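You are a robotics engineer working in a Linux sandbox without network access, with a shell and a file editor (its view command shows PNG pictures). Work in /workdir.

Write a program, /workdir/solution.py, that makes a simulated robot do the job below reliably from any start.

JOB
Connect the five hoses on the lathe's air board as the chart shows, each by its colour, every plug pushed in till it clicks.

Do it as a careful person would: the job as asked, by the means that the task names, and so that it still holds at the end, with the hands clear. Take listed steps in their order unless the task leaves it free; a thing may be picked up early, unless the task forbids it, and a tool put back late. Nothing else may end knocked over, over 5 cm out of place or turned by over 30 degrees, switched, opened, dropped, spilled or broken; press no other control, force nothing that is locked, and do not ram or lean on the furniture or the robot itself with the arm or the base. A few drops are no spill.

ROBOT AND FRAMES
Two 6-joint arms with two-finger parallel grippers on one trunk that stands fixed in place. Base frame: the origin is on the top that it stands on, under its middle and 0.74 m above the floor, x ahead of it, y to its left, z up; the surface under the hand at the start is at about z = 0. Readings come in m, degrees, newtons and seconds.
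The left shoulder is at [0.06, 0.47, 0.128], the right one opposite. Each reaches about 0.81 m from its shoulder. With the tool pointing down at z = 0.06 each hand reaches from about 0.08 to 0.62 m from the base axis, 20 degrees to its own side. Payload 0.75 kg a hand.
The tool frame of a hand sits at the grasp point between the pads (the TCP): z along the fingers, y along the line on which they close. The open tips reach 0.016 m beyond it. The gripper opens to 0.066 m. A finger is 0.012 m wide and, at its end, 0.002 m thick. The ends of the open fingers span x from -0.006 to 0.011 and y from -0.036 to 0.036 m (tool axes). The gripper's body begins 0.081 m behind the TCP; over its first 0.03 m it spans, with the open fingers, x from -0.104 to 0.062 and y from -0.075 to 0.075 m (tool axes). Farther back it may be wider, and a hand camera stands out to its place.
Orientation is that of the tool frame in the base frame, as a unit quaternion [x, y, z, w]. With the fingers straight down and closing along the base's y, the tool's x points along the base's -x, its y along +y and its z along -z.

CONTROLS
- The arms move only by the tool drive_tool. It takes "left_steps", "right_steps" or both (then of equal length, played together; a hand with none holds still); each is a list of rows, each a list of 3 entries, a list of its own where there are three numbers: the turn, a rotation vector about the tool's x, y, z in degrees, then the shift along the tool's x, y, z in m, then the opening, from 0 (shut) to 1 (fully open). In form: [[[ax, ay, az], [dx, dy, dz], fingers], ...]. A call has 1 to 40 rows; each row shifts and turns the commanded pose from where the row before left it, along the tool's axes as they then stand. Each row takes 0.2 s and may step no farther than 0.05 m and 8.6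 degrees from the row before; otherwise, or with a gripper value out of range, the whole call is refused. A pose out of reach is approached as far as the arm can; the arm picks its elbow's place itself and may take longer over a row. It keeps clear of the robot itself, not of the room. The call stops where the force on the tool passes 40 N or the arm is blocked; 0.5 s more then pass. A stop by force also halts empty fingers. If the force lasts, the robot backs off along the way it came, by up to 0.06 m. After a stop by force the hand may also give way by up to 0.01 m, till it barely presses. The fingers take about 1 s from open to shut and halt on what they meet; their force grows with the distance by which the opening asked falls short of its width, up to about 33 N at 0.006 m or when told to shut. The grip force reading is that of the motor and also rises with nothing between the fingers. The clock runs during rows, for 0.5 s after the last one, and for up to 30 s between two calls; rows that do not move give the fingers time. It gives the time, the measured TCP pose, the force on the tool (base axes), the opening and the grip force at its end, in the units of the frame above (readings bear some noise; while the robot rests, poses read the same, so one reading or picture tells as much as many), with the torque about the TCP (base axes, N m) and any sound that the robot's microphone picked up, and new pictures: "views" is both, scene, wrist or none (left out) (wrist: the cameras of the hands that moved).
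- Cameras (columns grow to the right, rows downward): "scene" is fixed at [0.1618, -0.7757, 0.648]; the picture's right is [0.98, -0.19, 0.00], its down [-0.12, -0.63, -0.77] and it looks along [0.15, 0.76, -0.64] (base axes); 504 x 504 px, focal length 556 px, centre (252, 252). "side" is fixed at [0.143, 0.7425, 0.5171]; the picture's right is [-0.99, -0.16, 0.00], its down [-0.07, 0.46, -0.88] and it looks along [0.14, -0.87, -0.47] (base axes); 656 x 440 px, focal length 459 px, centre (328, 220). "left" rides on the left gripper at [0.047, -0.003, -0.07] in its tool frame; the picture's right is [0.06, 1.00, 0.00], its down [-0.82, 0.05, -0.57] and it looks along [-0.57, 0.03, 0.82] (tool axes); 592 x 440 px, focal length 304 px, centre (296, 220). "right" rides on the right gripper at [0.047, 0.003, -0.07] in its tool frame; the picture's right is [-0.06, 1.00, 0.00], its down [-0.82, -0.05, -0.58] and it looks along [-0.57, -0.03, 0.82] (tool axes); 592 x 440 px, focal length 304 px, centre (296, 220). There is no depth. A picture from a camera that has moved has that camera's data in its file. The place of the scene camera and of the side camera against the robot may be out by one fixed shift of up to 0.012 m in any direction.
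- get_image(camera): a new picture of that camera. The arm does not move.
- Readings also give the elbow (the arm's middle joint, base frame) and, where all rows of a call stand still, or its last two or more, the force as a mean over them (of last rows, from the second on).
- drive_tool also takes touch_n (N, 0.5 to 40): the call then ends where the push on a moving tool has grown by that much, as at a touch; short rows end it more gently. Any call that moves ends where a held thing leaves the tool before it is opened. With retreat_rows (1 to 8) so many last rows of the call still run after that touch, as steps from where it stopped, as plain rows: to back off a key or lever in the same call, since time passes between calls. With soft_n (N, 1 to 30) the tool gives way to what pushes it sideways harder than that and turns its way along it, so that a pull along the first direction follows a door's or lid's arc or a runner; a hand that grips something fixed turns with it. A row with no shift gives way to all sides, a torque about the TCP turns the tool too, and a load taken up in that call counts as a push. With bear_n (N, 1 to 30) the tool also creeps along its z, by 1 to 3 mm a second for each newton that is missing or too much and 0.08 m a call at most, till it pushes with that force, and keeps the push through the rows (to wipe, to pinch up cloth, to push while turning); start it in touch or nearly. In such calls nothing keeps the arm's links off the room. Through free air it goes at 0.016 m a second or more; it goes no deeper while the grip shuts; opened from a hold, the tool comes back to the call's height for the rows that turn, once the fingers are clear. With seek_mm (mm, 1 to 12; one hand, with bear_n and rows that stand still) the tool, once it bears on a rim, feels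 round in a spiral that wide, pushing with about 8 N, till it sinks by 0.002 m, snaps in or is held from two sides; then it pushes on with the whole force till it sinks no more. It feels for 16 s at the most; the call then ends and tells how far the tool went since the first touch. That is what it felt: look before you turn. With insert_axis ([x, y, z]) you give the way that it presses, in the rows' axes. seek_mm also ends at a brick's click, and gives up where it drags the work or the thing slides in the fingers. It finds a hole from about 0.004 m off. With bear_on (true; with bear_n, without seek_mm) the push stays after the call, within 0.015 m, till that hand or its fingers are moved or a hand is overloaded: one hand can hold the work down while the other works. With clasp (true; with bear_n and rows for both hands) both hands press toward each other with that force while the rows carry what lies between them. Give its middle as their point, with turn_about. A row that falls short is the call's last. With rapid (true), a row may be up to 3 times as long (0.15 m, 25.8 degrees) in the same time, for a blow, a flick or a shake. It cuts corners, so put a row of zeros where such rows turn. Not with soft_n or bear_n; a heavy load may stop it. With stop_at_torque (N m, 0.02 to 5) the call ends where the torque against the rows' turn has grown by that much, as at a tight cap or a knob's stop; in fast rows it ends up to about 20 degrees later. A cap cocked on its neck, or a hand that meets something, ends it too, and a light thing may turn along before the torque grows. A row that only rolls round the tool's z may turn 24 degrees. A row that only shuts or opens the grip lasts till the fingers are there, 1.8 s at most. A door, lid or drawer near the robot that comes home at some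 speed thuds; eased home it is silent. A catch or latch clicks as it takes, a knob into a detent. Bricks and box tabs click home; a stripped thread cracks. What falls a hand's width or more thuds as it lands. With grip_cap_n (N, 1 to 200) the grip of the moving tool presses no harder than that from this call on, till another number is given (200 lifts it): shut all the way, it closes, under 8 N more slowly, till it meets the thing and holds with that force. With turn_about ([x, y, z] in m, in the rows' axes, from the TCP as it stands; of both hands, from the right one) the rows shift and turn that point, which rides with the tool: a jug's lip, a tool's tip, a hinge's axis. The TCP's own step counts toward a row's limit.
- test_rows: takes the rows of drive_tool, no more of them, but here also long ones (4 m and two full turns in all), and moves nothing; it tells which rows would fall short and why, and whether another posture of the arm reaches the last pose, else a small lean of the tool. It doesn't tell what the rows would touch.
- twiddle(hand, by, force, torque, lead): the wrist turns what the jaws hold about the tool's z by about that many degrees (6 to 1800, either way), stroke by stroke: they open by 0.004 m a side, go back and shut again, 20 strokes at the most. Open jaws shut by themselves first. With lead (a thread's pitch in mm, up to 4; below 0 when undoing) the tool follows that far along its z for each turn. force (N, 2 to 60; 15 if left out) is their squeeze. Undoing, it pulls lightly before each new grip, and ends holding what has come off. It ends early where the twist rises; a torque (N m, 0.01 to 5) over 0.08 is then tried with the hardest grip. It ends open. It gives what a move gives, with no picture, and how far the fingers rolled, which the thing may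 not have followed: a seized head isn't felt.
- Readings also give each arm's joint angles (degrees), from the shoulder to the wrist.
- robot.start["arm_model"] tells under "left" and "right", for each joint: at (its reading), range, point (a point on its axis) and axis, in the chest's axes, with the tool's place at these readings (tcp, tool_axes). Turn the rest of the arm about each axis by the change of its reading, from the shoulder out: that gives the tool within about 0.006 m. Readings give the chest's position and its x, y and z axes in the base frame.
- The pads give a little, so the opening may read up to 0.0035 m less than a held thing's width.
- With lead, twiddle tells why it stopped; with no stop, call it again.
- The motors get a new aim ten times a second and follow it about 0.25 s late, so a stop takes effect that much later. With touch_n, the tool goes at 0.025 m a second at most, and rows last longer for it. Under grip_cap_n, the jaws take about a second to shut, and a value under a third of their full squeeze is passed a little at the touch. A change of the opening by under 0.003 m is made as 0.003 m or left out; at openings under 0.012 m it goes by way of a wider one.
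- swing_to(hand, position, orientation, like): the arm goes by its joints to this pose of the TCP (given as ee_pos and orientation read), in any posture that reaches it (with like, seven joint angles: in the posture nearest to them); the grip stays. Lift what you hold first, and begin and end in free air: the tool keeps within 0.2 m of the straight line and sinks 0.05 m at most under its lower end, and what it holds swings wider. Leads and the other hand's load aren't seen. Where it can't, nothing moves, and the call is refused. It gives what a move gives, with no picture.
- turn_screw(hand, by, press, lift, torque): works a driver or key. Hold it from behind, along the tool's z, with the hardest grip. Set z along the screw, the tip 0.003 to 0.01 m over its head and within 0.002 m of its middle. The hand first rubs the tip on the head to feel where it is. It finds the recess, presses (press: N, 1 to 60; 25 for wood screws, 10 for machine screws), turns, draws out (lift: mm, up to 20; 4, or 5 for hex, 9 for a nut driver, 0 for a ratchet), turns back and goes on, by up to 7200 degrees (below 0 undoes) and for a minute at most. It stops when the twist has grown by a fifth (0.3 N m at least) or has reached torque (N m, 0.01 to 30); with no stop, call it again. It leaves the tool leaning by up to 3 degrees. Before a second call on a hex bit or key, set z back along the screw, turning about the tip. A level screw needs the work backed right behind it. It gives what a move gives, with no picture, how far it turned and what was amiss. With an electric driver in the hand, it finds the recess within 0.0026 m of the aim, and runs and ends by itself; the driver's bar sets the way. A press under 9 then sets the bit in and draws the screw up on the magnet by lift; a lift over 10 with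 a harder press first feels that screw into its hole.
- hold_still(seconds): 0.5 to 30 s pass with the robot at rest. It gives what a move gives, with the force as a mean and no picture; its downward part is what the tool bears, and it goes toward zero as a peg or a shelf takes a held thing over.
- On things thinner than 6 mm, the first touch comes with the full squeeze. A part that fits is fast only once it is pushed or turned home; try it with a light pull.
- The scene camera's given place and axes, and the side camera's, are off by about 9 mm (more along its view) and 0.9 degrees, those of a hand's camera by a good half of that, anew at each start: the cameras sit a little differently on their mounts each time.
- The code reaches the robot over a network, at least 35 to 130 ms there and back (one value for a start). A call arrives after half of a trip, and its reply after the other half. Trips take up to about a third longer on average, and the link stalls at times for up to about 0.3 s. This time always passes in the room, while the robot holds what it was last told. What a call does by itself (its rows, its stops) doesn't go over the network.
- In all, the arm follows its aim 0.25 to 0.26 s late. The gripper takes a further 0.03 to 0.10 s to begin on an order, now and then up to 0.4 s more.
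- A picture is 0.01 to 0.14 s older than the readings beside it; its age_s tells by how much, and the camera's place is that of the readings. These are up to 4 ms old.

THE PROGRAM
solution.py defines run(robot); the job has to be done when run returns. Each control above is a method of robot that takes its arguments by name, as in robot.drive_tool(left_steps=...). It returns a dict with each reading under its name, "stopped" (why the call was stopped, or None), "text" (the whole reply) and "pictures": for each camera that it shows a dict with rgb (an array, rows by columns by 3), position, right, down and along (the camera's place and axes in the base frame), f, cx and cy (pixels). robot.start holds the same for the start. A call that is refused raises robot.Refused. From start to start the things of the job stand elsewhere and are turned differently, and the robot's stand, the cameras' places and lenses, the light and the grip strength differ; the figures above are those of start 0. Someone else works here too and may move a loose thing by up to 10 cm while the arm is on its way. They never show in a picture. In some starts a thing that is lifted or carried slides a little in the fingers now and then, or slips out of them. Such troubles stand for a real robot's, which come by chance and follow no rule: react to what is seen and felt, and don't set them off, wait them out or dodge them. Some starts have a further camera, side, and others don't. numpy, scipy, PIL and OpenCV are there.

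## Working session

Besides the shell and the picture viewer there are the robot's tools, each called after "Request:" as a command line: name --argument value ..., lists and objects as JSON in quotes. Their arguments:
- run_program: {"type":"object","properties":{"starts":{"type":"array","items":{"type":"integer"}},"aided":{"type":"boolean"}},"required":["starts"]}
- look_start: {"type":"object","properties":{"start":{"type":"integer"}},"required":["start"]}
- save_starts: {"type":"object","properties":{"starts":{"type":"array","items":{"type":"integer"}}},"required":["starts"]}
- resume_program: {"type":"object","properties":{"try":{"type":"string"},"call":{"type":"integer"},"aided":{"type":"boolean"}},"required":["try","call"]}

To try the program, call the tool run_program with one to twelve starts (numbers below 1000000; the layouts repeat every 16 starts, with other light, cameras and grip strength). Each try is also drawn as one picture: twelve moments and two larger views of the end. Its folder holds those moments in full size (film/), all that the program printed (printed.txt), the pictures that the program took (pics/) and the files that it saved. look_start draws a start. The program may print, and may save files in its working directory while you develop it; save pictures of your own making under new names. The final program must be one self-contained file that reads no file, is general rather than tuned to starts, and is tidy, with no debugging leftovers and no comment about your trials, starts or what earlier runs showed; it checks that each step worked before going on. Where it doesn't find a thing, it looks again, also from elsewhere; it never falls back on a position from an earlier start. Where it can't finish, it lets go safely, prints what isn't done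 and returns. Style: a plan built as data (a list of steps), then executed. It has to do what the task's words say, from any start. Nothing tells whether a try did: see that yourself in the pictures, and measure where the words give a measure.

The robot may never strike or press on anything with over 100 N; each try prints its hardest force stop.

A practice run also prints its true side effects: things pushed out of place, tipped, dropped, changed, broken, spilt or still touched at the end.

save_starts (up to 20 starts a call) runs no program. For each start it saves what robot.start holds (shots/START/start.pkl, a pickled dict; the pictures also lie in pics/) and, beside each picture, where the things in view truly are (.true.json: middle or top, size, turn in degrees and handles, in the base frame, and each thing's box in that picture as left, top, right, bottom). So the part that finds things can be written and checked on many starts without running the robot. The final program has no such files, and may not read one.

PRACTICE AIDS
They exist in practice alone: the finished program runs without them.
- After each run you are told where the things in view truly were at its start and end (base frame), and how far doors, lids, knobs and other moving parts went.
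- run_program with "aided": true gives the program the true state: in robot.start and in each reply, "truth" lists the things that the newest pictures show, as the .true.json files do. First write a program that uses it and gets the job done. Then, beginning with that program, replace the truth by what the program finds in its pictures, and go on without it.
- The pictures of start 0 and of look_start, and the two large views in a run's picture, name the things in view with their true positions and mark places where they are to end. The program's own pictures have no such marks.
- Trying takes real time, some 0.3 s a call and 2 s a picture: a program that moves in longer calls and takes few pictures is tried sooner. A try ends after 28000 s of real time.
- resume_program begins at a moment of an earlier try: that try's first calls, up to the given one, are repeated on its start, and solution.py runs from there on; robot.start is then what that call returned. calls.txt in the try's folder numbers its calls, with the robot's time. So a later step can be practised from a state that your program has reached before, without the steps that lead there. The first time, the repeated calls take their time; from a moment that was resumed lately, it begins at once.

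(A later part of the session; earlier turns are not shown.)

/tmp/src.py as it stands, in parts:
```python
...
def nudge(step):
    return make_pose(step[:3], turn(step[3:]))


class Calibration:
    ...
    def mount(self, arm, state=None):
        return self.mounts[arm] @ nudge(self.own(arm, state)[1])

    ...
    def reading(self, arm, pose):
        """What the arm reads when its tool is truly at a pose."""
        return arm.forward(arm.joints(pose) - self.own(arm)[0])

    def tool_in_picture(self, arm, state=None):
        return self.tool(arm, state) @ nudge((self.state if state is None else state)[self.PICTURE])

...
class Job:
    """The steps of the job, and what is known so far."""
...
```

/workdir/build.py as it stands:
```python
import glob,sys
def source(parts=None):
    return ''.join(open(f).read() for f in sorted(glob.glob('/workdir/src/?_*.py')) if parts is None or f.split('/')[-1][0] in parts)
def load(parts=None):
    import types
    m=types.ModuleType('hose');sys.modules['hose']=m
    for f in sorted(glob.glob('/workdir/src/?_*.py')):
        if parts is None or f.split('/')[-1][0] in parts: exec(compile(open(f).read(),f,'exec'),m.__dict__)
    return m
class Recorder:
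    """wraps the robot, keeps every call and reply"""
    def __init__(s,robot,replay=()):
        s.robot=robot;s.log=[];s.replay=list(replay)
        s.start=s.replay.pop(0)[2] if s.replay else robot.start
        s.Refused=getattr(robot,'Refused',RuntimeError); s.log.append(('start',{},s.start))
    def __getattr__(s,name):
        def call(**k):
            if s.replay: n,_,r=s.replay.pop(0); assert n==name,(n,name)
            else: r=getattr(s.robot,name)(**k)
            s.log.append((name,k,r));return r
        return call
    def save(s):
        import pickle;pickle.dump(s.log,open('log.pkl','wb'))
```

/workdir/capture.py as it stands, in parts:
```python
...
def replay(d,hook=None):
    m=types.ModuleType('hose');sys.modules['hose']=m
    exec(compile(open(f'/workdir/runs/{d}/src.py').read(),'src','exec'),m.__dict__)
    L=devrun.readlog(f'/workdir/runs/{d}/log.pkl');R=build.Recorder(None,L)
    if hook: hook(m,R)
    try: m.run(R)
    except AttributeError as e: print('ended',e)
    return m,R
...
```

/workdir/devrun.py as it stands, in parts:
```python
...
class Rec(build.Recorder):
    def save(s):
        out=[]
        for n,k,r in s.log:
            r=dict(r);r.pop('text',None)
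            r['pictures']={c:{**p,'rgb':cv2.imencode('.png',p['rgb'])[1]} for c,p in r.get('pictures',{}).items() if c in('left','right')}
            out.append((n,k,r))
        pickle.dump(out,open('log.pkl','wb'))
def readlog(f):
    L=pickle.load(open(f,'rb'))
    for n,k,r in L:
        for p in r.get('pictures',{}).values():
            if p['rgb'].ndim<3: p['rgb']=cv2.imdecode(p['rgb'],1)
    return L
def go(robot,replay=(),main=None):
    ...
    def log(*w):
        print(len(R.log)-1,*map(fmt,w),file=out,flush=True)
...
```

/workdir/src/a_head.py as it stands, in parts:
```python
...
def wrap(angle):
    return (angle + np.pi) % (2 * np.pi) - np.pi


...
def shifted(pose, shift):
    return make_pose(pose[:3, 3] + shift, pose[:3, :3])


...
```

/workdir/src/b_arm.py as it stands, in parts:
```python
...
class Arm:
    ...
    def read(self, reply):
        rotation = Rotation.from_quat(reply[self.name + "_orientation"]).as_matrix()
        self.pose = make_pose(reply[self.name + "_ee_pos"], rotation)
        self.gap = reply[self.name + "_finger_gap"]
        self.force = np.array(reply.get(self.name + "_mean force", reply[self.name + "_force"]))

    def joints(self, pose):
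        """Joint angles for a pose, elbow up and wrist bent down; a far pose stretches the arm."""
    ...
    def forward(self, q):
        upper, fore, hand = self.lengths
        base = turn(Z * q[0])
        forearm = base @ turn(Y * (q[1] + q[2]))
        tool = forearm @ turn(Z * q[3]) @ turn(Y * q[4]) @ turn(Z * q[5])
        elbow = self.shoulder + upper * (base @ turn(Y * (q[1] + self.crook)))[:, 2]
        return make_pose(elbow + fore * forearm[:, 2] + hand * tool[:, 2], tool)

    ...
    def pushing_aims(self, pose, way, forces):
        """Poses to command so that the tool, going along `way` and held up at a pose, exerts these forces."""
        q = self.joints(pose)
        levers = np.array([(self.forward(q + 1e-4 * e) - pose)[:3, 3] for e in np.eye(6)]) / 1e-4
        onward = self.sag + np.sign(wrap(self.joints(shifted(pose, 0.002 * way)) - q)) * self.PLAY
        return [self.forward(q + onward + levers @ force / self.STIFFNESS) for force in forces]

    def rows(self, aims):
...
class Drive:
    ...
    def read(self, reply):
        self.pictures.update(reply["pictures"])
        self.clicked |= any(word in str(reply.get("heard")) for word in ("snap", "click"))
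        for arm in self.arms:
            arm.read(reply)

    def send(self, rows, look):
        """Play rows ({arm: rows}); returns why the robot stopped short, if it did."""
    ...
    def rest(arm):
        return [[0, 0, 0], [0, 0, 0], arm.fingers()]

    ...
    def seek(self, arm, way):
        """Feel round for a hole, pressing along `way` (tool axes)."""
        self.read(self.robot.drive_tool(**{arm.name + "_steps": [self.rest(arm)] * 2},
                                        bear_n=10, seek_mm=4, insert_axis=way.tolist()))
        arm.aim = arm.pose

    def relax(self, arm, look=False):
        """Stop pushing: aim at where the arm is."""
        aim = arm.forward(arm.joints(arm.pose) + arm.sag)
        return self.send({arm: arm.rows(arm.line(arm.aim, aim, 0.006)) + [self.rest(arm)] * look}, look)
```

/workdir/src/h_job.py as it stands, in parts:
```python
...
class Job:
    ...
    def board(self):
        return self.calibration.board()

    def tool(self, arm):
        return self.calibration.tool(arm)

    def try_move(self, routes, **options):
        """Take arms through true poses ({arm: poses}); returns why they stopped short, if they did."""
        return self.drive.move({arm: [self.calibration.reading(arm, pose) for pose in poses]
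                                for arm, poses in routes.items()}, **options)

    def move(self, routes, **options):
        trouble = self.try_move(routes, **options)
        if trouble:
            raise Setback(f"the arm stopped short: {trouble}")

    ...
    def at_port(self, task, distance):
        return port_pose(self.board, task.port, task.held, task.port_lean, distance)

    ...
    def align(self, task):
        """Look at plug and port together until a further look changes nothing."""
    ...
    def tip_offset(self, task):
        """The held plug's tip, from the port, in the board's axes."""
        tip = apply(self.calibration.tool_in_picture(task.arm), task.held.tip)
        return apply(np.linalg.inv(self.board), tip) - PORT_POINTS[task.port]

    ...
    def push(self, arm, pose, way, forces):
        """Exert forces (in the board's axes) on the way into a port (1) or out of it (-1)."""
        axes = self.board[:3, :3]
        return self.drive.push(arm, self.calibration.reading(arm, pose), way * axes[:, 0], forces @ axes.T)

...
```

```bash
cd /workdir && cat > exp8.py <<'E'
import numpy as np,itertools
def main(H,R):
    X,Y,Z,D=H.X,H.Y,H.Z,H.DEG;log=H.log;n=[0]
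    def truth(job,task):
        r=R.get_image(camera='scene');t=job.tool(task.arm)[:3,3]
        P=[np.array(x['centre']+[x['tilt']/1000]) for x in r.get('truth',[]) if x['name']==task.colour+' hose plug']
        return [p for p in P if np.linalg.norm(p[:3]-t)<.05]
    def ramp(job,task,way,mode,goal):
        arm=task.arm;axis=job.board[:3,0];base=job.tool(arm);out=[]
        for F in range(6,34,3):
            if job.drive.clicked: break
            pose=H.shifted(base,((job.tool(arm)-base)[:3,3]@axis)*axis)
            rd=job.calibration.reading(arm,pose)
            aim=arm.pushing_aims(rd,way*axis,[way*F*axis])[0];aims=[aim]
            if mode=='B':
                q=arm.joints(rd);on=np.sign(H.wrap(arm.joints(H.shifted(rd,.002*way*axis))-q))*arm.PLAY
                aims=[arm.forward(arm.joints(aim)-on+arm.PLAY*np.array(s)) for s in((1,1,1,1,1,1),(-1,1,-1,-1,1,-1),(1,-1,-1,1,-1,1),(-1,-1,1,-1,-1,-1))]+[aim]
            stop=job.drive.send({arm:arm.rows(aims)+[job.drive.rest(arm)]*3},False)
            d=job.tip_offset(task)[0]
            out.append('%d:%.0f/%.1f'%(F,np.linalg.norm(arm.force),d*1000)+'S'*bool(stop))
            if stop or np.linalg.norm(arm.force)>35 or way*(d-goal)>0: break
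        log('ramp',way,mode,*out,job.drive.clicked,arm.force,job.tip_offset(task))
        job.drive.relax(arm)
    def cycle(job,task,mode,dz):
        arm=task.arm;job.drive.clicked=False;aside=np.array([0,0,dz/1000])
        job.align(task)
        undo=np.linalg.inv(H.nudge(job.calibration.state[job.calibration.PICTURE]))
        aim=lambda d:H.shifted(job.at_port(task,d),aside)@undo
        for distance in (0.013,0.007,0.004,0.0033,0.003,0.003):
            job.try_move({arm:[aim(distance)]},stride=.008,look=False,free=distance>.0035)
            if distance<.005 and np.linalg.norm((job.tip_offset(task)-aside)[1:])<.0006: break
        job.push(arm,aim(0),1,np.outer((0,3,6,9,9),X))
        log('IN',mode,dz,job.tip_offset(task),arm.force)
        if job.tip_offset(task)[0]<.0005 or mode=='D':
            job.drive.relax(arm);job.drive.seek(arm,task.held.axis);log('W',job.tip_offset(task),arm.force,job.drive.clicked)
        ramp(job,task,1,mode,.016)
        log('T',truth(job,task))
    def insert(job,task):
        arm=task.arm
        for k in range(4):
            mode,dz=[('A',0),('B',0),('D',0),('A',.7)][(n[0]+k)%4]
            cycle(job,task,mode,dz)
            if k==3: break
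            job.drive.clicked=False
            ramp(job,task,-1,'A',.003)
            job.move({arm:[job.at_port(task,.03)]},stride=.008,look=False)
        n[0]+=1
    for plan in H.PLANS.values():
        for i,s in enumerate(plan):
            if s is H.Job.insert: plan[i]=insert
    H.AT_THE_PORT+=(insert,)
    H.MAX_ROUNDS=7
    H.run(R)
E
cat > solution.py <<'E'
import sys;sys.path.insert(0,'/workdir')
import devrun,exp8
def run(robot): devrun.go(robot,(),exp8.main)
E
python3 -c "import exp8"
```

```text
(no output)
```

Request:
run_program --starts '[14,2]' --aided true

```text
start 14: the program ran to its end; ended at 1043 s after 600 calls; force stops 23, the hardest at 40 N; side effects: none; picture: runs/023_start14/film.png
truly, at the start (base frame, m): blue hose middle [0.127, 0.06, 0.004]; blue hose plug middle [0.069, 0.221, 0.007], turned -107.0 degrees; blue hose plug middle [0.184, -0.101, 0.007], turned -95.0 degrees; yellow hose middle [0.397, 0.142, 0.005]; yellow hose plug middle [0.407, 0.312, 0.007], turned 174.0 degrees; yellow hose plug middle [0.396, -0.029, 0.007], turned 2.0 degrees; white hose middle [0.376, -0.039, 0.004]; white hose plug middle [0.364, 0.131, 0.007], turned -125.0 degrees; white hose plug middle [0.391, -0.209, 0.007], turned -74.0 degrees; red hose middle [0.243, -0.274, 0.004]; red hose plug middle [0.242, -0.103, 0.007], turned -129.0 degrees; red hose plug middle [0.244, -0.445, 0.007], turned -119.0 degrees; green hose middle [0.375, -0.279, 0.01]; green hose plug middle [0.42, -0.115, 0.008], turned -14.0 degrees; green hose plug middle [0.335, -0.445, 0.007], turned 166.0 degrees; hose chart middle [0.644, -0.06, 0.193], turned -90.0 degrees
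truly, at the end (base frame, m): blue hose middle [0.052, 0.054, 0.004]; blue hose plug middle [-0.072, 0.171, -0.002], turned -165.0 degrees; blue hose plug middle [0.166, -0.073, 0.008], turned 39.0 degrees; yellow hose middle [0.247, 0.152, 0.022]; yellow hose plug middle [0.416, 0.15, 0.047], turned 38.0 degrees; yellow hose plug middle [0.078, 0.157, 0.008], turned -96.0 degrees; white hose middle [0.326, -0.054, 0.027]; white hose plug middle [0.419, -0.095, 0.046], turned -107.0 degrees; white hose plug middle [0.411, -0.022, 0.043], turned 39.0 degrees; red hose middle [0.239, -0.274, 0.004]; red hose plug middle [0.241, -0.103, 0.008], turned 179.0 degrees; red hose plug middle [0.244, -0.445, 0.008], turned -1.0 degrees; green hose middle [0.331, -0.272, 0.037]; green hose plug middle [0.417, -0.195, 0.045], turned -90.0 degrees; green hose plug middle [0.416, -0.35, 0.046], turned -90.0 degrees; black filter knob middle [0.1, 0.71, 0.159], turned -90.0 degrees
Not done: the blue hose from OUT to SUPPLY.
Not done: the yellow hose from TEST to GAUGE.
Not done: the white hose from VALVE to P.
Not done: the red hose from A to CLOSE.
Not done: the green hose from B to OPEN.

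start 2: the program ran to its end; ended at 1770 s after 1007 calls; force stops 15, the hardest at 40 N; side effects: none; picture: runs/023_start2/film.png
truly, at the start (base frame, m): blue hose middle [0.063, 0.131, 0.004]; blue hose plug middle [0.045, 0.301, 0.007], turned -121.0 degrees; blue hose plug middle [0.081, -0.039, 0.007], turned -108.0 degrees; yellow hose middle [0.239, 0.151, 0.004]; yellow hose plug middle [0.228, 0.321, 0.007], turned -116.0 degrees; yellow hose plug middle [0.251, -0.02, 0.007], turned -120.0 degrees; white hose middle [0.272, -0.077, 0.004]; white hose plug middle [0.289, 0.093, 0.007], turned -134.0 degrees; white hose plug middle [0.254, -0.247, 0.007], turned -132.0 degrees; red hose middle [0.198, -0.186, 0.004]; red hose plug middle [0.201, -0.016, 0.007], turned -132.0 degrees; red hose plug middle [0.203, -0.357, 0.007], turned -161.0 degrees; green hose middle [0.204, -0.279, 0.007]; green hose plug middle [0.245, -0.114, 0.008], turned 68.0 degrees; green hose plug middle [0.185, -0.449, 0.007], turned -116.0 degrees; hose chart middle [0.544, -0.06, 0.193], turned -90.0 degrees
truly, at the end (base frame, m): blue hose middle [0.062, 0.131, 0.004]; blue hose plug middle [0.045, 0.301, 0.008], turned -165.0 degrees; blue hose plug middle [0.079, -0.04, 0.008], turned -1.0 degrees; yellow hose middle [0.229, 0.087, 0.039]; yellow hose plug middle [0.32, 0.15, 0.046], turned -90.0 degrees; yellow hose plug middle [0.314, 0.024, 0.045], turned -89.0 degrees; white hose middle [0.152, -0.115, 0.025]; white hose plug middle [-0.011, -0.157, 0.008], turned -75.0 degrees; white hose plug middle [0.32, -0.095, 0.046], turned 91.0 degrees; red hose middle [0.232, -0.215, 0.041]; red hose plug middle [0.32, -0.28, 0.046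], turned 89.0 degrees; red hose plug middle [0.32, -0.145, 0.046], turned 91.0 degrees; green hose middle [0.174, -0.265, 0.004]; green hose plug middle [0.186, -0.094, 0.008], turned -39.0 degrees; green hose plug middle [0.17, -0.436, 0.007], turned -124.0 degrees; g clamp middle [0.55, 0.4, 0.013], turned -105.0 degrees
Not done: the blue hose from OUT to SUPPLY.
Not done: the yellow hose from TEST to GAUGE.
Not done: the white hose from VALVE to P.
Not done: the red hose from A to CLOSE.
Not done: the green hose from B to OPEN.
```

```bash
cd /workdir && for s in 14 2; do echo == $s; grep -E "^[0-9]+ (task|IN|W|ramp|T|SETBACK|shoulder|depth) " runs/023_start$s/o.txt | cut -c1-210 | head -75; done
```

```text
== 14
9 task right OPEN (332.4 -442.9 7.3) 20.00 0.0000 0.0000 -0.37 -22.50 
24 IN A 0 (-3.9 0.5 -1.7) (-25.5 -4.5 5.3)
26 W (4.8 -0.3 -0.1) (-19.3 -0.5 0.0) False
35 ramp 1 A 6:16/4.9 9:19/5.1 12:22/5.2 15:19/5.5 18:28/6.3 21:28/6.7 24:31/7.4 27:34/8.6 30:33/11.0 True (-32.4 -1.5 -3.1) (11.0 -0.4 0.4)
37 T [(420.0 -350.0 46.0 90.0)]
47 ramp -1 A 6:13/11.1 9:15/11.1 12:17/11.0 15:17/11.0 18:23/11.0 21:25/10.9 24:26/10.7 27:27/10.2 30:30/8.8 33:14/-8.3 False (13.6 1.7 1.0) (-8.3 3.2 -8.5)
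55 IN B 0 (-2.6 0.4 -0.5) (-23.8 -4.6 2.1)
57 W (1.2 0.4 3.6) (-20.7 -4.4 -1.2) False
64 ramp 1 B 6:15/1.3 9:17/1.3 12:16/1.3 15:19/1.3 18:32/1.4 21:33/1.4 24:33/1.4S False (-33.3 -3.0 -2.2) (1.4 0.4 3.6)
66 T [(411.0 -351.0 49.0 83.0)]
67 ramp -1 A 6:15/1.4 False (14.3 3.6 2.6) (1.4 0.5 3.6)
74 IN D 0 (-2.0 0.3 -0.3) (-20.9 -4.3 -0.4)
76 W (1.9 0.4 2.4) (-19.6 -4.9 0.0) False
82 ramp 1 D 6:17/1.9 9:24/1.7 12:24/1.6 15:28/1.6 18:32/1.5 21:38/1.7 False (-36.4 -7.5 -6.7) (1.7 0.2 2.4)
84 T [(411.0 -351.0 48.0 84.0)]
85 ramp -1 A 6:11/1.4 False (9.6 1.0 -5.5) (1.4 0.5 2.5)
93 IN A 0.70 (-1.8 -0.1 1.1) (-20.0 -2.8 5.5)
95 W (1.5 0.7 2.0) (-19.3 -6.5 3.6) False
102 ramp 1 A 6:19/1.4 9:24/1.5 12:26/1.4 15:29/1.4 18:30/1.4 21:29/1.3 24:39/1.3 False (-38.3 -5.5 -3.4) (1.3 0.3 2.5)
104 T [(411.0 -351.0 48.0 85.0)]
107 depth OPEN 0.0012 0.63 [[0.89 (0.0 -0.3 -0.4)]]
121 depth OPEN 0.0048 0.63 [[0.89 (0.0 -0.5 -0.2)]]
140 depth OPEN 0.0059 0.65 [[0.88 (0.0 -0.4 -0.3)]]
153 depth OPEN 0.0067 0.66 [[0.88 (0.0 -0.2 -0.4)]]
169 depth OPEN 0.0074 0.67 [[0.88 (0.0 -0.3 -0.3)]]
169 SETBACK the plug in port OPEN does not go home
175 task right B (81.7 -323.1 6.6) 20.00 28.00 0.0000 -26.71 None 
187 IN B 0 (-1.2 -0.1 -0.1) (-18.7 -8.2 0.8)
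189 W (8.5 0.7 -1.3) (-18.8 -10.7 -2.0) False
198 ramp 1 B 6:19/8.6 9:20/8.5 12:19/8.4 15:20/8.5 18:25/8.5 21:28/8.5 24:28/8.9 27:29/10.2 30:38/12.3 False (-35.8 -10.3 -5.5) (12.3 -0.2 -0.4)
200 T [(418.0 -195.0 47.0 88.0)]
209 ramp -1 A 6:11/12.7 9:12/12.7 12:14/12.7 15:20/12.7 18:21/12.7 21:24/12.7 24:22/12.5 27:26/12.3 30:20/-10.9 False (19.7 -0.3 -3.2) (-10.9 15.5 -4.7)
220 IN D 0 (-0.6 -0.4 -0.5) (-18.3 -9.5 -1.3)
222 W (7.2 0.6 -0.8) (-18.6 -10.6 0.7) False
230 ramp 1 D 6:17/7.1 9:25/7.0 12:28/7.0 15:32/7.0 18:31/6.9 21:32/6.9 24:27/6.9 27:38/6.9 False (-36.9 -8.0 0.6) (6.9 0.4 -0.3)
232 T [(415.0 -195.0 47.0 87.0)]
237 ramp -1 A 6:13/7.0 9:16/7.0 12:12/7.0 15:16/4.0 18:11/-12.1 False (8.9 6.9 -0.3) (-12.1 9.8 -6.6)
247 IN A 0.70 (-0.7 -1.0 1.0) (-17.4 -5.7 1.2)
249 W (0.5 1.3 3.3) (-19.4 -9.9 1.0) False
257 ramp 1 A 6:18/0.5 9:19/0.5 12:26/0.4 15:27/0.4 18:26/0.4 21:25/0.4 24:32/0.3 27:37/0.3 False (-36.4 -7.9 -1.7) (0.3 0.2 3.9)
259 T [(408.0 -195.0 50.0 81.0)]
260 ramp -1 A 6:11/-4.4 False (9.3 6.5 -0.0) (-4.4 4.0 2.6)
268 IN A 0 (-0.6 0.1 0.1) (-18.0 -6.5 3.4)
270 W (1.4 0.7 1.7) (-18.4 -10.6 2.9) False
275 ramp 1 A 6:24/1.2 9:25/1.2 12:28/1.2 15:32/1.1 18:36/1.0 False (-34.2 -12.5 -1.5) (1.0 0.2 2.0)
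277 T [(409.0 -195.0 49.0 83.0)]
280 depth B 0.0080 0.0674 [[0.96 (0.0 0.0 -0.0)]]
281 depth B 0.0109 0.0667 [[0.96 (0.0 0.1 0.0)]]
282 depth B 0.0069 0.0677 [[0.95 (0.0 0.2 -0.2)]]
282 SETBACK port B is empty
288 task right B (296.5 -109.2 7.0) 20.00 0.0000 0.0000 -27.19 None 
301 IN D 0 (-1.0 0.5 -0.5) (-18.3 -8.1 2.4)
303 W (9.4 0.4 -0.6) (-18.3 -8.0 0.7) False
311 ramp 1 D 6:21/9.5 9:20/9.5 12:26/9.5 15:27/9.6 18:23/9.5 21:26/10.0 24:27/11.4 27:26/15.1 True (-25.8 -3.6 0.5) (15.1 -0.3 -0.1)
313 T [(420.0 -195.0 46.0 90.0)]
323 ramp -1 A 6:13/15.2 9:11/15.2 12:17/15.2 15:16/15.2 18:20/15.1 21:20/15.1 24:25/14.9 27:23/14.6 30:28/13.4 33:30/13.0 False (29.5 1.5 0.8) (13.0 0.9 -1.3)
325 SETBACK the arm stopped short: stopped in row 7 (right hand): the held thing left the tool; the commanded pose is now the measured one
328 depth B 0.0088 0.67 [[0.93 (0.0 0.2 -0.1)]]
332 task right P (368.2 112.6 7.7) 35.00 0.0000 0.0000 -2.88 7.50 
346 IN D 0 (-1.3 -0.1 -0.6) (-18.4 -13.5 1.1)
348 W (8.3 0.2 0.7) (-15.7 -7.0 1.4) False
350 ramp 1 D 6:22/9.1 9:21/11.0 True (-19.5 6.9 1.9) (11.0 -0.0 0.7)
352 T [(420.0 -95.0 47.0 88.0)]
362 ramp -1 A 6:18/11.2 9:19/11.2 12:17/11.2 15:16/11.2 18:20/11.2 21:24/11.2 24:24/11.2 27:28/11.2 30:31/11.2 33:33/11.2 False (27.1 18.5 -5.2) (11.2 0.3 0.5)
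364 SETBACK the arm stopped short: stopped in row 6 (right hand): the force on the tool passed its limit at 40 N (the readings are from after the stop); the commanded pose is now the measured one
367 depth P 0.0121 0.64 [[0.94 (0.0 -0.1 0.3)]]
371 task right VALVE (91.0 -160.1 5.4) 20.00 0.0000 0.0000 -30.00 None 
384 IN D 0 (2.5 0.7 1.2) (-17.6 -16.2 -2.1)
386 W (4.7 1.4 1.2) (-17.2 -19.2 -2.4) False
394 ramp 1 D 6:24/4.7 9:28/4.6 12:30/4.7 15:24/4.7 18:24/4.9 21:29/5.2 24:33/6.1 27:42/6.4S False (-36.6 -19.1 -4.1) (6.4 0.9 1.1)
396 T [(414.0 -24.0 47.0 88.0)]
399 ramp -1 A 6:16/6.4 9:11/6.3 12:7/-14.0 False (-0.8 -5.8 -3.0) (-14.0 11.3 -0.7)
406 IN A 0.70 (-1.2 -0.9 0.1) (-22.1 -19.5 -2.2)
408 W (5.4 1.5 1.2) (-17.2 -16.7 0.1) False
418 ramp 1 A 6:20/5.3 9:29/5.4 12:28/5.4 15:32/5.4 18:30/5.9 21:25/6.3 24:30/6.7 27:25/7.0 30:31/7.5 33:16/8.5S False (8.0 12.9 5.2) (8.5 1.1 0.4)
== 2
9 task right CLOSE (199.2 -16.6 7.2) 20.00 0.0000 0.0000 -3.28 -15.00 
24 IN A 0 (-0.9 -0.6 0.2) (-19.3 -6.2 1.4)
26 W (7.0 1.4 -0.2) (-14.5 -2.6 2.3) False
35 ramp 1 A 6:13/7.0 9:11/7.0 12:15/7.0 15:18/7.4 18:18/7.5 21:25/8.1 24:25/8.5 27:28/10.8 30:32/12.4 True (-31.1 -5.3 -3.7) (12.4 0.7 0.5)
37 T [(320.0 -280.0 46.0 88.0)]
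44 ramp -1 A 6:18/12.6 9:21/12.5 12:24/12.5 15:24/12.3 18:27/11.1 21:26/9.3 24:8/-4.7 False (7.0 3.8 -0.2) (-4.7 1.7 -4.2)
52 IN B 0 (-0.9 1.0 0.4) (-20.6 -9.3 3.7)
54 W (6.1 0.9 0.0) (-14.5 -6.5 2.6) False
63 ramp 1 B 6:14/6.2 9:13/6.1 12:17/6.2 15:18/6.5 18:23/7.0 21:26/7.5 24:31/8.0 27:24/9.3 30:31/10.5 True (-30.2 -5.3 -3.6) (10.5 0.3 0.5)
65 T [(319.0 -280.0 47.0 88.0)]
74 ramp -1 A 6:13/10.8 9:12/10.6 12:18/10.7 15:19/10.7 18:24/10.6 21:21/10.5 24:26/10.3 27:22/8.1 30:7/-10.1 False (6.4 3.6 -1.3) (-10.1 3.0 -7.2)
85 IN D 0 (1.9 -0.2 1.6) (-14.1 -5.2 -1.4)
87 W (6.1 0.1 -1.3) (-16.5 -2.8 0.1) False
94 ramp 1 D 6:16/6.1 9:16/6.1 12:23/6.0 15:24/6.1 18:30/6.0 21:33/6.0 24:38/6.0S False (-37.1 -5.3 -4.9) (6.0 0.2 -1.1)
96 T [(315.0 -280.0 45.0 92.0)]
102 ramp -1 A 6:13/6.0 9:15/6.1 12:16/5.9 15:23/5.8 18:20/4.8 21:7/-8.5 False (5.8 3.5 -1.4) (-8.5 2.2 -6.5)
114 IN A 0.70 (-2.6 2.8 4.8) (7.9 3.8 4.3)
116 W (-1.4 0.2 3.9) (-17.0 1.2 0.4) False
117 ramp 1 A 6:37/-1.3 False (-36.7 -1.6 0.8) (-1.3 0.2 3.9)
119 T [(307.0 -280.0 48.0 93.0)]
122 depth CLOSE 0.0069 0.0942 [[0.93 (0.0 0.1 0.2)]]
123 depth CLOSE 0.0116 0.0850 [[0.94 (0.0 0.1 0.5)]]
124 depth CLOSE 0.0073 0.0953 [[0.92 (0.0 0.0 -0.1)]]
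124 SETBACK port CLOSE is empty
130 task right P (253.7 -241.8 7.1) 20.00 10.00 0.0000 -2.04 15.00 
146 IN B 0 (-1.9 0.1 -0.4) (-13.2 -3.1 4.0)
148 W (-1.3 9.2 1.6) (-13.4 -1.6 0.1) False
158 ramp 1 B 6:9/-1.3 9:10/-1.3 12:12/-1.3 15:11/-1.3 18:14/-1.1 21:16/-1.2 24:23/-1.2 27:24/-1.3 30:27/-1.2 33:28/-1.2 False (-28.1 -3.5 -1.9) (-1.2 8.1 4.0)
160 T [(301.0 -85.0 50.0 84.0)]
161 ramp -1 A 6:14/-19.0 False (6.5 11.6 -3.7) (-19.0 14.4 0.9)
172 IN D 0 (-1.6 2.0 -0.4) (-13.2 -5.8 1.6)
174 W (0.2 4.0 -2.9) (-13.9 0.8 -0.0) False
182 ramp 1 D 6:23/0.7 9:26/0.6 12:27/0.7 15:30/1.2 18:34/1.5 21:31/1.6 24:33/1.7 27:36/2.3 False (-34.6 -10.5 -1.7) (2.3 3.7 -8.0)
184 T [(308.0 -91.0 41.0 110.0)]
185 ramp -1 A 6:2/2.6 False (0.3 2.3 0.9) (2.6 3.7 -8.0)
197 IN A 0.70 (-11.5 2.9 2.7) (3.7 6.0 3.5)
199 W (-2.3 9.7 17.7) (-14.9 -3.2 5.8) False
200 ramp 1 A 6:37/-2.2 False (-33.0 -16.8 3.6) (-2.2 9.8 18.1)
202 T [(306.0 -85.0 63.0 85.0)]
203 ramp -1 A 6:9/-2.2 False (-7.2 0.8 5.0) (-2.2 10.1 18.2)
214 IN A 0 (-11.2 2.4 4.1) (-32.0 -20.7 6.2)
216 W (-1.5 7.8 18.5) (-15.8 -7.0 5.8) False
225 ramp 1 A 6:10/-1.4 9:17/-1.4 12:23/-1.4 15:23/-1.4 18:18/-1.4 21:27/-1.5 24:25/-1.4 27:34/-1.5 30:38/-1.4S False (-36.3 -11.3 -1.3) (-1.4 8.0 18.7)
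227 T [(307.0 -88.0 64.0 85.0)]
230 depth P 0.0077 0.0683 [[0.95 (0.0 -0.0 -0.2)]]
231 depth P 0.0115 0.0680 [[0.96 (0.0 -0.1 -0.1)]]
232 depth P 0.0070 0.0673 [[0.95 (0.0 0.1 -0.2)]]
232 SETBACK port P is empty
238 task right CLOSE (301.7 -274.6 8.5) 35.00 0.0000 0.0000 2.21 -30.00 
253 IN D 0 (2.1 0.3 1.2) (-12.2 -8.4 -0.2)
255 W (9.4 0.3 1.0) (-13.7 -0.2 3.0) True
255 ramp 1 D True (-13.7 -0.2 3.0) (9.4 0.3 1.0)
257 T [(318.0 -280.0 47.0 88.0)]
266 ramp -1 A 6:4/9.4 9:9/9.5 12:16/9.4 15:16/9.4 18:17/9.3 21:21/9.3 24:20/8.5 27:21/6.1 30:6/-6.3 False (4.4 2.5 2.2) (-6.3 1.9 -6.2)
274 IN A 0.70 (-2.2 0.1 -0.2) (-20.2 -8.0 4.8)
276 W (4.1 -0.2 1.7) (-14.0 -2.3 1.3) False
286 ramp 1 A 6:13/4.1 9:15/4.3 12:17/4.4 15:19/4.6 18:23/4.9 21:26/5.1 24:26/5.4 27:30/6.0 30:33/6.5 33:38/6.8 False (-37.0 -7.9 -2.0) (6.8 -0.2 1.7)
288 T [(316.0 -280.0 47.0 87.0)]
294 ramp -1 A 6:16/6.8 9:17/6.8 12:20/6.8 15:24/6.7 18:24/6.7 21:20/2.4 False (18.8 6.3 0.3) (2.4 -0.0 1.4)
302 IN A 0 (-1.8 1.5 -0.8) (-19.6 -8.1 3.9)
304 W (0.6 -0.0 -0.4) (-15.5 1.5 -0.3) False
308 ramp 1 A 6:31/0.7 9:34/0.8 12:32/0.9 15:37/1.1 False (-36.9 -1.3 -3.5) (1.1 0.3 -0.4)
310 T [(307.0 -280.0 46.0 97.0)]
311 ramp -1 A 6:14/1.2 False (-4.2 12.8 -4.1) (1.2 -0.7 -0.5)
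320 IN B 0 (2.2 0.5 1.7) (-7.4 -2.2 -0.4)
330 ramp 1 B 6:13/2.5 9:13/2.8 12:18/3.7 15:16/5.1 18:23/5.5 21:26/6.2 24:30/6.5 27:33/6.6 30:33/7.0 33:32/7.3 False (-31.3 -3.9 -4.3) (7.3 0.8 1.8)
332 T [(315.0 -280.0 47.0 86.0)]
335 depth CLOSE 0.0076 0.69 [[0.90 (0.0 0.2 0.2)]]
349 depth CLOSE 0.0074 0.70 [[0.91 (0.0 0.1 0.1)]]
368 depth CLOSE 0.0099 0.61 [[0.87 (0.0 0.2 -0.1)]]
381 depth CLOSE 0.0109 0.57 [[0.87 (0.0 0.1 0.2)]]
385 task right A (-5.8 -206.0 7.3) 20.00 0.0000 0.0000 -30.00 None 
400 IN A 0.70 (3.7 0.1 1.5) (-11.2 -10.1 -1.8)
410 ramp 1 A 6:15/4.0 9:15/4.7 12:18/5.8 15:16/6.0 18:23/6.6 21:23/7.2 24:28/7.6 27:32/7.5 30:34/8.0 33:34/10.9 False (-33.0 -9.7 -2.7) (10.9 0.5 1.1)
412 T [(317.0 -145.0 47.0 87.0)]
```

```bash
cd /workdir && cat > z.py <<'E'
import pickle,numpy as np,re,sys
for d in sys.argv[1:]:
    L=pickle.load(open(f'runs/{d}/log.pkl','rb'));T=[l.split() for l in open(f'runs/{d}/o.txt')]
    col={'OUT':'blue','SUPPLY':'blue','TEST':'yellow','GAUGE':'yellow','VALVE':'white','P':'white','A':'red','CLOSE':'red','B':'green','OPEN':'green'}
    last=None;out=''
    for w in T:
        if len(w)<2: continue
        if w[1]=='task': port=w[3];side=w[2]
        if w[1]=='align': last=int(w[0])
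        if w[1]=='held': held=' '.join(w[2:8])
        if w[1] in('IN','in'):
            r=L[last][2];t=np.array(r[side+'_ee_pos'])
            P=[x for x in r['truth'] if x['name']==col[port]+' hose plug' and np.linalg.norm(np.array(x['centre'])-t)<.05]
            if not out: print(P[0])
            out+=f"{w[0]} {port} {held} true {np.round(np.array(P[0]['centre'])*1000)} {P[0]['tilt']} {' '.join(w[2:7 if w[1]=='IN' else 5])}\n"
    print(d);print(out)
E
python3 z.py 022_start14 022_start2 022_start9; python3 z.py 023_start14 | head -22
```

```text
{'name': 'green hose plug', 'centre': [0.377, -0.347, 0.043], 'size': [0.015, 0.015, 0.046], 'yaw': -89.0, 'tilt': 87, 'foot_top_z': [0.034, 0.052]}
022_start14
23 OPEN (-0.6 -0.2 12.0) (-952.9 -3.4 303.1) true [ 377. -347.   43.] 87 (-3.2 -0.2 0.6)
56 B (-1.2 -0.3 16.9) (-961.4 -8.3 274.9) true [ 378. -192.   44.] 89 (-2.3 0.1 0.9)
97 B (0.9 -0.4 17.9) (-952.3 -8.8 304.9) true [ 376. -192.   44.] 88 (2.8 -0.4 2.1)
124 P (-1.5 -0.3 15.9) (-915.8 8.7 401.6) true [376. -91.  43.] 85 (3.7 -0.3 1.7)
163 VALVE (-1.3 -0.3 11.2) (-950.9 23.9 308.5) true [375. -22.  45.] 87 (3.8 0.2 1.8)
228 TEST (-1.5 0.4 12.1) (-958.1 23.7 285.6) true [375. 149.  44.] 87 (2.1 0.1 1.8)
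251 GAUGE (-2.2 0.3 13.7) (-968.9 -2.5 247.3) true [377.  22.  46.] 89 (3.0 -0.4 1.3)
276 GAUGE (-2.5 0.3 12.9) (-998.3 -2.0 57.8) true [375.  24.  46.] 88 (-0.3 -0.3 4.1)
286 GAUGE (-2.6 0.4 13.2) (-998.8 6.9 48.7) true [375.  23.  47.] 87 (0.0 2.1 -0.1)
342 OUT (-0.6 0.2 11.3) (-949.8 -8.0 312.8) true [375. 228.  43.] 88 (2.4 -0.5 1.8)
369 SUPPLY (-1.3 0.3 12.0) (-952.8 -10.2 303.4) true [378.  73.  48.] 87 (3.6 -0.2 1.3)
398 CLOSE (-0.8 -0.2 11.8) (-952.5 11.5 304.4) true [ 377. -277.   44.] 88 (2.3 0.2 2.2)
421 A (-1.1 -0.2 12.0) (-952.4 22.1 304.1) true [ 377. -142.   45.] 87 (2.5 0.2 2.0)

{'name': 'red hose plug', 'centre': [0.277, -0.28, 0.045], 'size': [0.015, 0.015, 0.046], 'yaw': -54.0, 'tilt': 87, 'foot_top_z': [0.035, 0.054]}
022_start2
23 CLOSE (-2.5 -0.1 12.5) (-952.3 20.4 304.4) true [ 277. -280.   45.] 87 (3.3 0.3 1.7)
75 A (0.1 -0.2 12.1) (-950.0 15.7 311.8) true [ 276. -146.   47.] 87 (5.6 0.4 1.4)
107 P (-0.8 -0.2 18.1) (-952.6 6.8 304.2) true [275. -97.  44.] 87 (4.9 0.2 1.0)
134 VALVE (-1.0 -0.2 13.0) (-951.0 16.8 308.8) true [276. -25.  46.] 87 (6.3 0.1 0.8)
163 TEST (-1.5 -0.0 13.0) (-956.8 7.8 290.8) true [277. 148.  46.] 87 (4.9 -0.4 1.8)
209 GAUGE (-2.1 0.1 14.1) (-942.8 -6.0 333.2) true [275.  22.  45.] 87 (4.7 0.0 2.1)
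247 OUT (-0.3 -0.0 15.3) (-952.2 -21.2 304.6) true [277. 228.  45.] 87 (3.0 -0.8 1.1)
294 SUPPLY (-2.0 0.1 13.6) (-950.5 -9.6 310.5) true [278.  71.  47.] 88 (4.9 -0.1 1.3)
325 OPEN (-1.4 -0.3 11.3) (-967.3 5.0 253.8) true [ 277. -351.   45.] 88 (3.0 -0.0 2.0)
348 B (-0.7 -0.3 11.6) (-948.3 0.4 317.4) true [ 277. -196.   45.] 87 (4.9 0.1 1.7)

{'name': 'white hose plug', 'centre': [0.326, -0.094, 0.045], 'size': [0.015, 0.015, 0.046], 'yaw': -82.0, 'tilt': 87, 'foot_top_z': [0.035, 0.056]}
022_start9
24 P (-1.3 0.3 12.4) (-993.8 7.4 111.4) true [326. -94.  45.] 87 (5.4 -0.1 1.6)
68 VALVE (-2.2 0.2 13.6) (-953.1 11.4 302.4) true [326. -23.  46.] 88 (3.8 -0.3 1.3)
100 OPEN (-1.1 -0.1 12.2) (-973.4 -1.0 229.0) true [ 324. -348.   46.] 88 (3.5 0.2 2.3)
130 B (0.2 0.1 12.1) (-949.8 19.1 312.1) true [ 325. -193.   46.] 88 (2.9 0.4 1.6)
164 TEST (-1.2 0.6 13.6) (-959.1 -18.3 282.5) true [323. 147.  48.] 88 (1.8 1.7 1.6)
217 GAUGE (-1.6 0.5 13.4) (-953.4 -26.3 300.6) true [326.  24.  48.] 88 (6.9 -0.3 0.7)
247 OUT (-1.1 0.4 13.1) (-951.6 -24.4 306.4) true [322. 230.  45.] 88 (2.4 0.1 1.3)
271 SUPPLY (0.5 0.6 11.6) (-948.5 -3.9 316.8) true [326.  74.  45.] 89 (4.6 0.5 1.7)
300 CLOSE (-1.2 0.1 12.9) (-956.3 11.0 292.3) true [ 325. -278.   47.] 87 (2.6 0.3 2.3)
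328 A (-1.8 0.1 13.5) (-956.8 7.9 290.6) true [ 326. -144.   45.] 88 (3.8 -0.1 1.3)

{'name': 'green hose plug', 'centre': [0.378, -0.348, 0.042], 'size': [0.015, 0.015, 0.046], 'yaw': -90.0, 'tilt': 88, 'foot_top_z': [0.034, 0.051]}
023_start14
24 OPEN (-0.3 -0.2 12.0) (-951.8 -7.8 306.6) true [ 378. -348.   42.] 88 A 0 (-3.9 0.5 -1.7)
55 OPEN (1.3 -0.1 10.9) (-996.4 2.7 84.2) true [ 378. -346.   43.] 88 B 0 (-2.6 0.4 -0.5)
74 OPEN (1.7 -0.1 11.3) (-995.9 9.3 89.6) true [ 377. -347.   44.] 86 D 0 (-2.0 0.3 -0.3)
93 OPEN (1.7 -0.1 11.3) (-997.4 15.4 71.0) true [ 377. -346.   45.] 87 A 0.70 (-1.8 -0.1 1.1)
187 B (-2.1 -0.2 17.8) (-967.3 14.1 253.3) true [ 376. -192.   45.] 88 B 0 (-1.2 -0.1 -0.1)
220 B (-1.1 -0.2 18.1) (-998.8 5.9 49.6) true [ 376. -192.   47.] 88 D 0 (-0.6 -0.4 -0.5)
247 B (-0.8 -0.2 17.2) (-995.3 7.4 -96.6) true [ 376. -191.   46.] 85 A 0.70 (-0.7 -1.0 1.0)
268 B (-0.8 -0.2 17.4) (-997.1 9.4 -75.0) true [ 376. -191.   46.] 84 A 0 (-0.6 0.1 0.1)
301 B (1.6 -0.1 16.8) (-949.3 12.6 314.2) true [ 378. -193.   45.] 89 D 0 (-1.0 0.5 -0.5)
346 P (0.6 -0.3 13.0) (-852.6 -4.0 522.6) true [377. -94.  43.] 88 D 0 (-1.3 -0.1 -0.6)
384 VALVE (-1.6 -0.1 11.6) (-965.5 27.2 258.9) true [379. -23.  46.] 88 D 0 (2.5 0.7 1.2)
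406 VALVE (-1.7 -0.1 11.8) (-977.2 19.3 211.4) true [376. -23.  44.] 90 A 0.70 (-1.2 -0.9 0.1)
437 VALVE (-1.7 -0.2 11.6) (-994.0 9.6 108.7) true [377. -22.  45.] 87 A 0 (-1.1 -1.3 -0.4)
465 VALVE (-0.8 -0.2 9.4) (-999.5 -11.8 -29.2) true [376. -22.  45.] 87 B 0 (-1.5 0.1 0.6)
576 TEST (-1.5 0.1 11.7) (-967.3 1.0 253.5) true [378. 148.  46.] 87 A 0.70 (-2.7 0.3 0.0)
```

```bash
cd /workdir && cat capture.py; cat src/d_plug.py
```

```text
"""replay a run with its own source; keep, for every View that Job.view made, its call, pose, gain, mount, board, plugged"""
import sys,types,pickle,os,numpy as np,devrun,build
def replay(d,hook=None):
    m=types.ModuleType('hose');sys.modules['hose']=m
    exec(compile(open(f'/workdir/runs/{d}/src.py').read(),'src','exec'),m.__dict__)
    L=devrun.readlog(f'/workdir/runs/{d}/log.pkl');R=build.Recorder(None,L)
    if hook: hook(m,R)
    try: m.run(R)
    except AttributeError as e: print('ended',e)
    return m,R
def views(d):
    f=f'/workdir/runs/{d}/views.pkl'
    if not os.path.exists(f):
        out=[]
        def hook(m,R):
            old=m.Job.view
            def view(s,arm,*a,**k):
                r=old(s,arm,*a,**k);v=r[0] if isinstance(r,tuple) else r
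                fr=sys._getframe(1)
                while fr.f_code.co_name.startswith('<'): fr=fr.f_back
                t=fr.f_locals.get('task')
                g=lambda p:None if p is None else (p.colour,p.centre.copy(),p.axis.copy())
                out.append(dict(call=len(R.log)-1,arm=arm.name,pose=v.pose.copy(),gain=s.gains[arm],mount=s.calibration.mount(arm),board=s.board,plugged=set(s.plugged),
                    kind=fr.f_code.co_name,held=g(t.held) if t else None,plug=g(t.plug) if t else None,port=t.port if t else None,tool=s.tool(arm),gap=arm.gap))
                return r
            m.Job.view=view
        replay(d,hook);pickle.dump(out,open(f,'wb'))
    V=pickle.load(open(f,'rb'));L=devrun.readlog(f'/workdir/runs/{d}/log.pkl')
    for v in V:
        i=v['call']
        while v['arm'] not in L[i][2].get('pictures',{}): i-=1
        v['picture']=L[i][2]['pictures'][v['arm']];v['truth']=L[i][2].get('truth');v['run']=d
    return V
if __name__=='__main__':
    for d in sys.argv[1:]: print(d,len(views(d)))


# ---------------------------------------------------------------- plugs in pictures

GOOD_MATCH = 0.42


@dataclass(eq=False)
class Plug:
    colour: str
    centre: np.ndarray  # the middle of the sleeve
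    axis: np.ndarray  # towards the tip
    match: float = 0.0

    @property
    def tip(self):
        return self.centre + TIP * self.axis

    @property
    def yaw(self):
        return np.arctan2(self.axis[1], self.axis[0])

    @property
    def frame(self):
        across = unit(np.cross(Z, self.axis))
        return np.array([self.axis, across, np.cross(self.axis, across)]).T

    def moved(self, pose):
        return Plug(self.colour, apply(pose, self.centre), pose[:3, :3] @ self.axis, self.match)


def plug_outline(tip_nearer):
    """Points of a plug's outline: station, radius, angle from the camera's side, outward way, is brass.

    The outward way is along the axis for a rim (1 or -1) and 0 for a flank.
    """
    def flanks(first, last, count, radius, brass):
        return [(s, radius, side * 90, 0, brass) for s in np.linspace(first, last, count) for side in (-1, 1)]

    def rim(station, radius, angles, way, brass):
        return [(station, radius, side * angle, way, brass) for angle in angles for side in (-1, 1)]

    near = 1 if tip_nearer else -1
    end = SLEEVE_HALF - 0.0004
    rows = flanks(-0.011, 0.011, 8, SLEEVE_RADIUS, False) \
        + rim(-near * end, SLEEVE_RADIUS - 0.0003, (8, 24, 40, 56, 72), -near, False) \
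        + rim(near * end, SLEEVE_RADIUS - 0.0003, (105, 120, 135), near, False) \
        + rim(TIP - 0.0012, STEM_RADIUS * 0.75, (160, 120) if tip_nearer else (20, 60), 1, True)
    if tip_nearer:
        rows += flanks(0.015, 0.021, 3, STEM_RADIUS, True) + rim(SLEEVE_HALF, STEM_RADIUS, (20, 60), -1, True)
    else:
        rows += flanks(-0.019, -0.017, 2, 0.88 * FERRULE_RADIUS, True) \
            + rim(-SLEEVE_HALF, FERRULE_RADIUS, (15, 45, 75), 1, True)
    station, radius, angle, way, brass = np.array(rows).T
    return station[:, None], radius[:, None], angle[:, None] * DEG, way[:, None], brass > 0


def plug_match(view, colour, centres, axes):
    """How well plugs at these places (all facing the camera alike) agree with the picture, from 0 to 1."""
    station, radius, angle, way, brass = plug_outline(np.mean(np.sum((view.eye - centres) * axes, axis=1)) > 0)
    centres, axes = centres[:, None], axes[:, None]
    side = unit(np.cross(axes, view.eye - centres))
    up = np.cross(side, axes)
    radial = np.cos(angle) * up + np.sin(angle) * side
    points = centres + station * axes + radius * radial
    rays = points - view.eye
    across = unit(np.cross(np.where(way == 0, axes, np.cross(axes, radial)), rays))
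    across *= np.sign(np.sum(across * np.where(way == 0, radial, way * axes), axis=2, keepdims=True))
    pixel = across * np.linalg.norm(rays, axis=2, keepdims=True) / view.focal
    inside, outside = view.sample(view.colour, points - 1.3 * pixel), view.sample(view.colour, points + 1.3 * pixel)
    contrast = np.linalg.norm(inside - outside, axis=2) / (np.linalg.norm(inside + outside, axis=2) + 0.6)
    deep = points - pixel - 0.001 * across
    own = np.where(brass, view.sample(view.likeness["yellow"], deep), view.sample(view.likeness[colour], deep))
    beyond = np.where(brass, 0, view.sample(view.likeness[colour], points + pixel + 0.0012 * across))
    return np.mean(own * (1 - 0.6 * beyond) * (0.15 + 0.85 * contrast / (contrast + 0.08)), axis=1)


def fit_plug(view, guess, spread, frame=np.eye(3), rounds=9, count=140):
    """Search around a guess for the plug that best agrees with the picture.

    `spread` gives the likely errors: three shifts and three turns along the axes of `frame`.
    """
    def place(trials):
        steps = trials * spread
        turned = Rotation.from_rotvec(steps[:, 3:] @ frame.T).apply(guess.axis)
        return guess.centre + steps[:, :3] @ frame.T, turned

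    random = np.random.default_rng(0)
    mean, covariance = np.zeros(6), np.eye(6) * 1.5
    for _ in range(rounds):
        trials = random.multivariate_normal(mean, covariance, count)
        merit = plug_match(view, guess.colour, *place(trials)) - 0.004 * np.sum(trials ** 2, axis=1)
        best = trials[np.argsort(-merit)[:count // 8]]
        mean, covariance = best.mean(axis=0), 0.25 * covariance + 0.9 * np.cov(best.T)
    centres, axes = place(mean[None])
    return Plug(guess.colour, centres[0], axes[0], plug_match(view, guess.colour, centres, axes)[0])


def lying_plugs(view, colour, allowed):
    """Plugs of a colour that lie on the bench, within the pixels that are allowed."""
    points, depth = view.on_level(SLEEVE_RADIUS)
    mask = ndimage.binary_closing(view.likeness[colour] > 0.5, iterations=1)
    half_width = cv2.distanceTransform(mask.astype(np.uint8), cv2.DIST_L2, 5) * depth / view.focal
    half_width = cv2.GaussianBlur(half_width, (0, 0), 1.5)
    bulges = (half_width == ndimage.maximum_filter(half_width, 9)) & allowed \
        & (half_width > 1.35 * HOSE_RADIUS) & (half_width < 2 * SLEEVE_RADIUS)
    axes = np.array([heading(yaw) for yaw in np.arange(0, 360, 12) * DEG])
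    plugs = []
    for centre in points[bulges][np.argsort(-half_width[bulges])[:8]]:
        if any(np.linalg.norm(centre - plug.centre) < 0.02 for plug in plugs):
            continue
        fits = []
        for nearer in (True, False):
            ways = axes[(axes @ (view.eye - centre) > 0) == nearer]
            slid = (centre + np.arange(-3, 4)[:, None, None] * 0.003 * ways).reshape(-1, 3)
            ways = np.tile(ways, (7, 1))
            beyond = view.sample(view.likeness[colour], (slid + 0.036 * ways)[None])[0]
            matches = plug_match(view, colour, slid, ways) * (1 - 0.4 * beyond)
            fits.append(Plug(colour, slid[matches.argmax()], ways[matches.argmax()], matches.max()))
        fits = [refit_lying(view, fit) for fit in fits if fit.match > 0.2]
        for fit in fits:
            fit.match -= 0.15 * (1 - hose_behind(view, fit))
        plugs += sorted((fit for fit in fits if fit.match > GOOD_MATCH), key=lambda fit: -fit.match)[:1]
    return plugs


def hose_behind(view, plug):
    """From 1, if a hose of the plug's colour leaves its tail, to -1, if one seems to leave its tip."""
    stations = np.array([[-1], [1]]) * np.linspace(0.031, 0.040, 4)
    behind, ahead = view.sample(view.likeness[plug.colour], plug.centre + stations[..., None] * plug.axis)
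    return behind.mean() - ahead.mean()


def refit_lying(view, guess):
    """Fit a plug that lies on the bench or on another hose."""
    return fit_plug(view, guess, np.array([0.003, 0.002, 0.0025, 0, 3 * DEG, 7 * DEG]), guess.frame)
```

```bash
cd /workdir && cat > t_bias.py <<'E'
"""estimate vs truth of the held plug at every look_at_held"""
import sys,pickle,numpy as np,capture
d=sys.argv[1];out=[]
def hook(m,R):
    old=m.Job.look_at_held
    def look(s,task):
        prior=task.held
        r=old(s,task);arm=task.arm
        i=len(R.log)-1
        while arm.name not in R.log[i][2].get('pictures',{}): i-=1
        P=[x for x in R.log[i][2]['truth'] if x['name']==task.colour+' hose plug' and np.linalg.norm(np.array(x['centre'])-arm.pose[:3,3])<.05]
        if P: out.append(dict(call=i,port=task.port,colour=task.colour,arm=arm.name,tool=s.calibration.tool_in_picture(arm),board=s.board,held=(task.held.centre,task.held.axis,task.held.match),prior=(prior.centre,prior.axis),mount=s.calibration.mount(arm),gain=s.gains[arm],truth=P[0],ports=r,kind=sys._getframe(1).f_code.co_name,tilt=task.tilt,pic=s.drive.pictures[arm.name]))
        return r
    m.Job.look_at_held=look
capture.replay(d,hook);pickle.dump(out,open(f'runs/{d}/held.pkl','wb'));print(d,len(out))
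E
export OMP_NUM_THREADS=1; time (python3 t_bias.py 022_start14 & python3 t_bias.py 022_start2; wait; python3 t_bias.py 022_start9)
```

```text
Traceback (most recent call last):
  File "/workdir/t_bias.py", line 15, in <module>
    capture.replay(d,hook);pickle.dump(out,open(f'runs/{d}/held.pkl','wb'));print(d,len(out))
    ~~~~~~~~~~~~~~^^^^^^^^
  File "/workdir/capture.py", line 8, in replay
    try: m.run(R)
         ~~~~~^^^
  File "src", line 1496, in run
  File "src", line 1478, in connect_all
  File "src", line 1422, in next_task
  File "src", line 1411, in can_do
  File "src", line 288, in reaches
KeyError: 'text'
Traceback (most recent call last):
  File "/workdir/t_bias.py", line 15, in <module>
    capture.replay(d,hook);pickle.dump(out,open(f'runs/{d}/held.pkl','wb'));print(d,len(out))
    ~~~~~~~~~~~~~~^^^^^^^^
  File "/workdir/capture.py", line 8, in replay
    try: m.run(R)
         ~~~~~^^^
  File "src", line 1496, in run
  File "src", line 1478, in connect_all
  File "src", line 1422, in next_task
  File "src", line 1411, in can_do
  File "src", line 288, in reaches
KeyError: 'text'
Traceback (most recent call last):
  File "/workdir/t_bias.py", line 15, in <module>
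    capture.replay(d,hook);pickle.dump(out,open(f'runs/{d}/held.pkl','wb'));print(d,len(out))
    ~~~~~~~~~~~~~~^^^^^^^^
  File "/workdir/capture.py", line 8, in replay
    try: m.run(R)
         ~~~~~^^^
  File "src", line 1496, in run
  File "src", line 1478, in connect_all
  File "src", line 1422, in next_task
  File "src", line 1411, in can_do
  File "src", line 288, in reaches
KeyError: 'text'

real	0m31.195s
user	0m43.755s
sys	0m1.560s
```

```bash
cd /workdir && python3 - <<'E'
import re
s=open('devrun.py').read()
s=s.replace("r=dict(r);r.pop('text',None)","r=dict(r)\n            if n!='test_rows': r.pop('text',None)")
s=s.replace("    for n,k,r in L:\n        for p in","    for n,k,r in L:\n        if n=='test_rows': r.setdefault('text',str({a:b for a,b in r.items() if a!='truth'}))\n        for p in")
open('devrun.py','w').write(s)
E
export OMP_NUM_THREADS=1; time (python3 t_bias.py 022_start14 2>&1 | tail -3 & python3 t_bias.py 022_start2 2>&1 | tail -3; wait; python3 t_bias.py 022_start9 2>&1 | tail -3)
```

```text
022_start2 26
022_start14 35
022_start9 25
real	3m42.542s
user	4m55.699s
sys	0m11.465s
```

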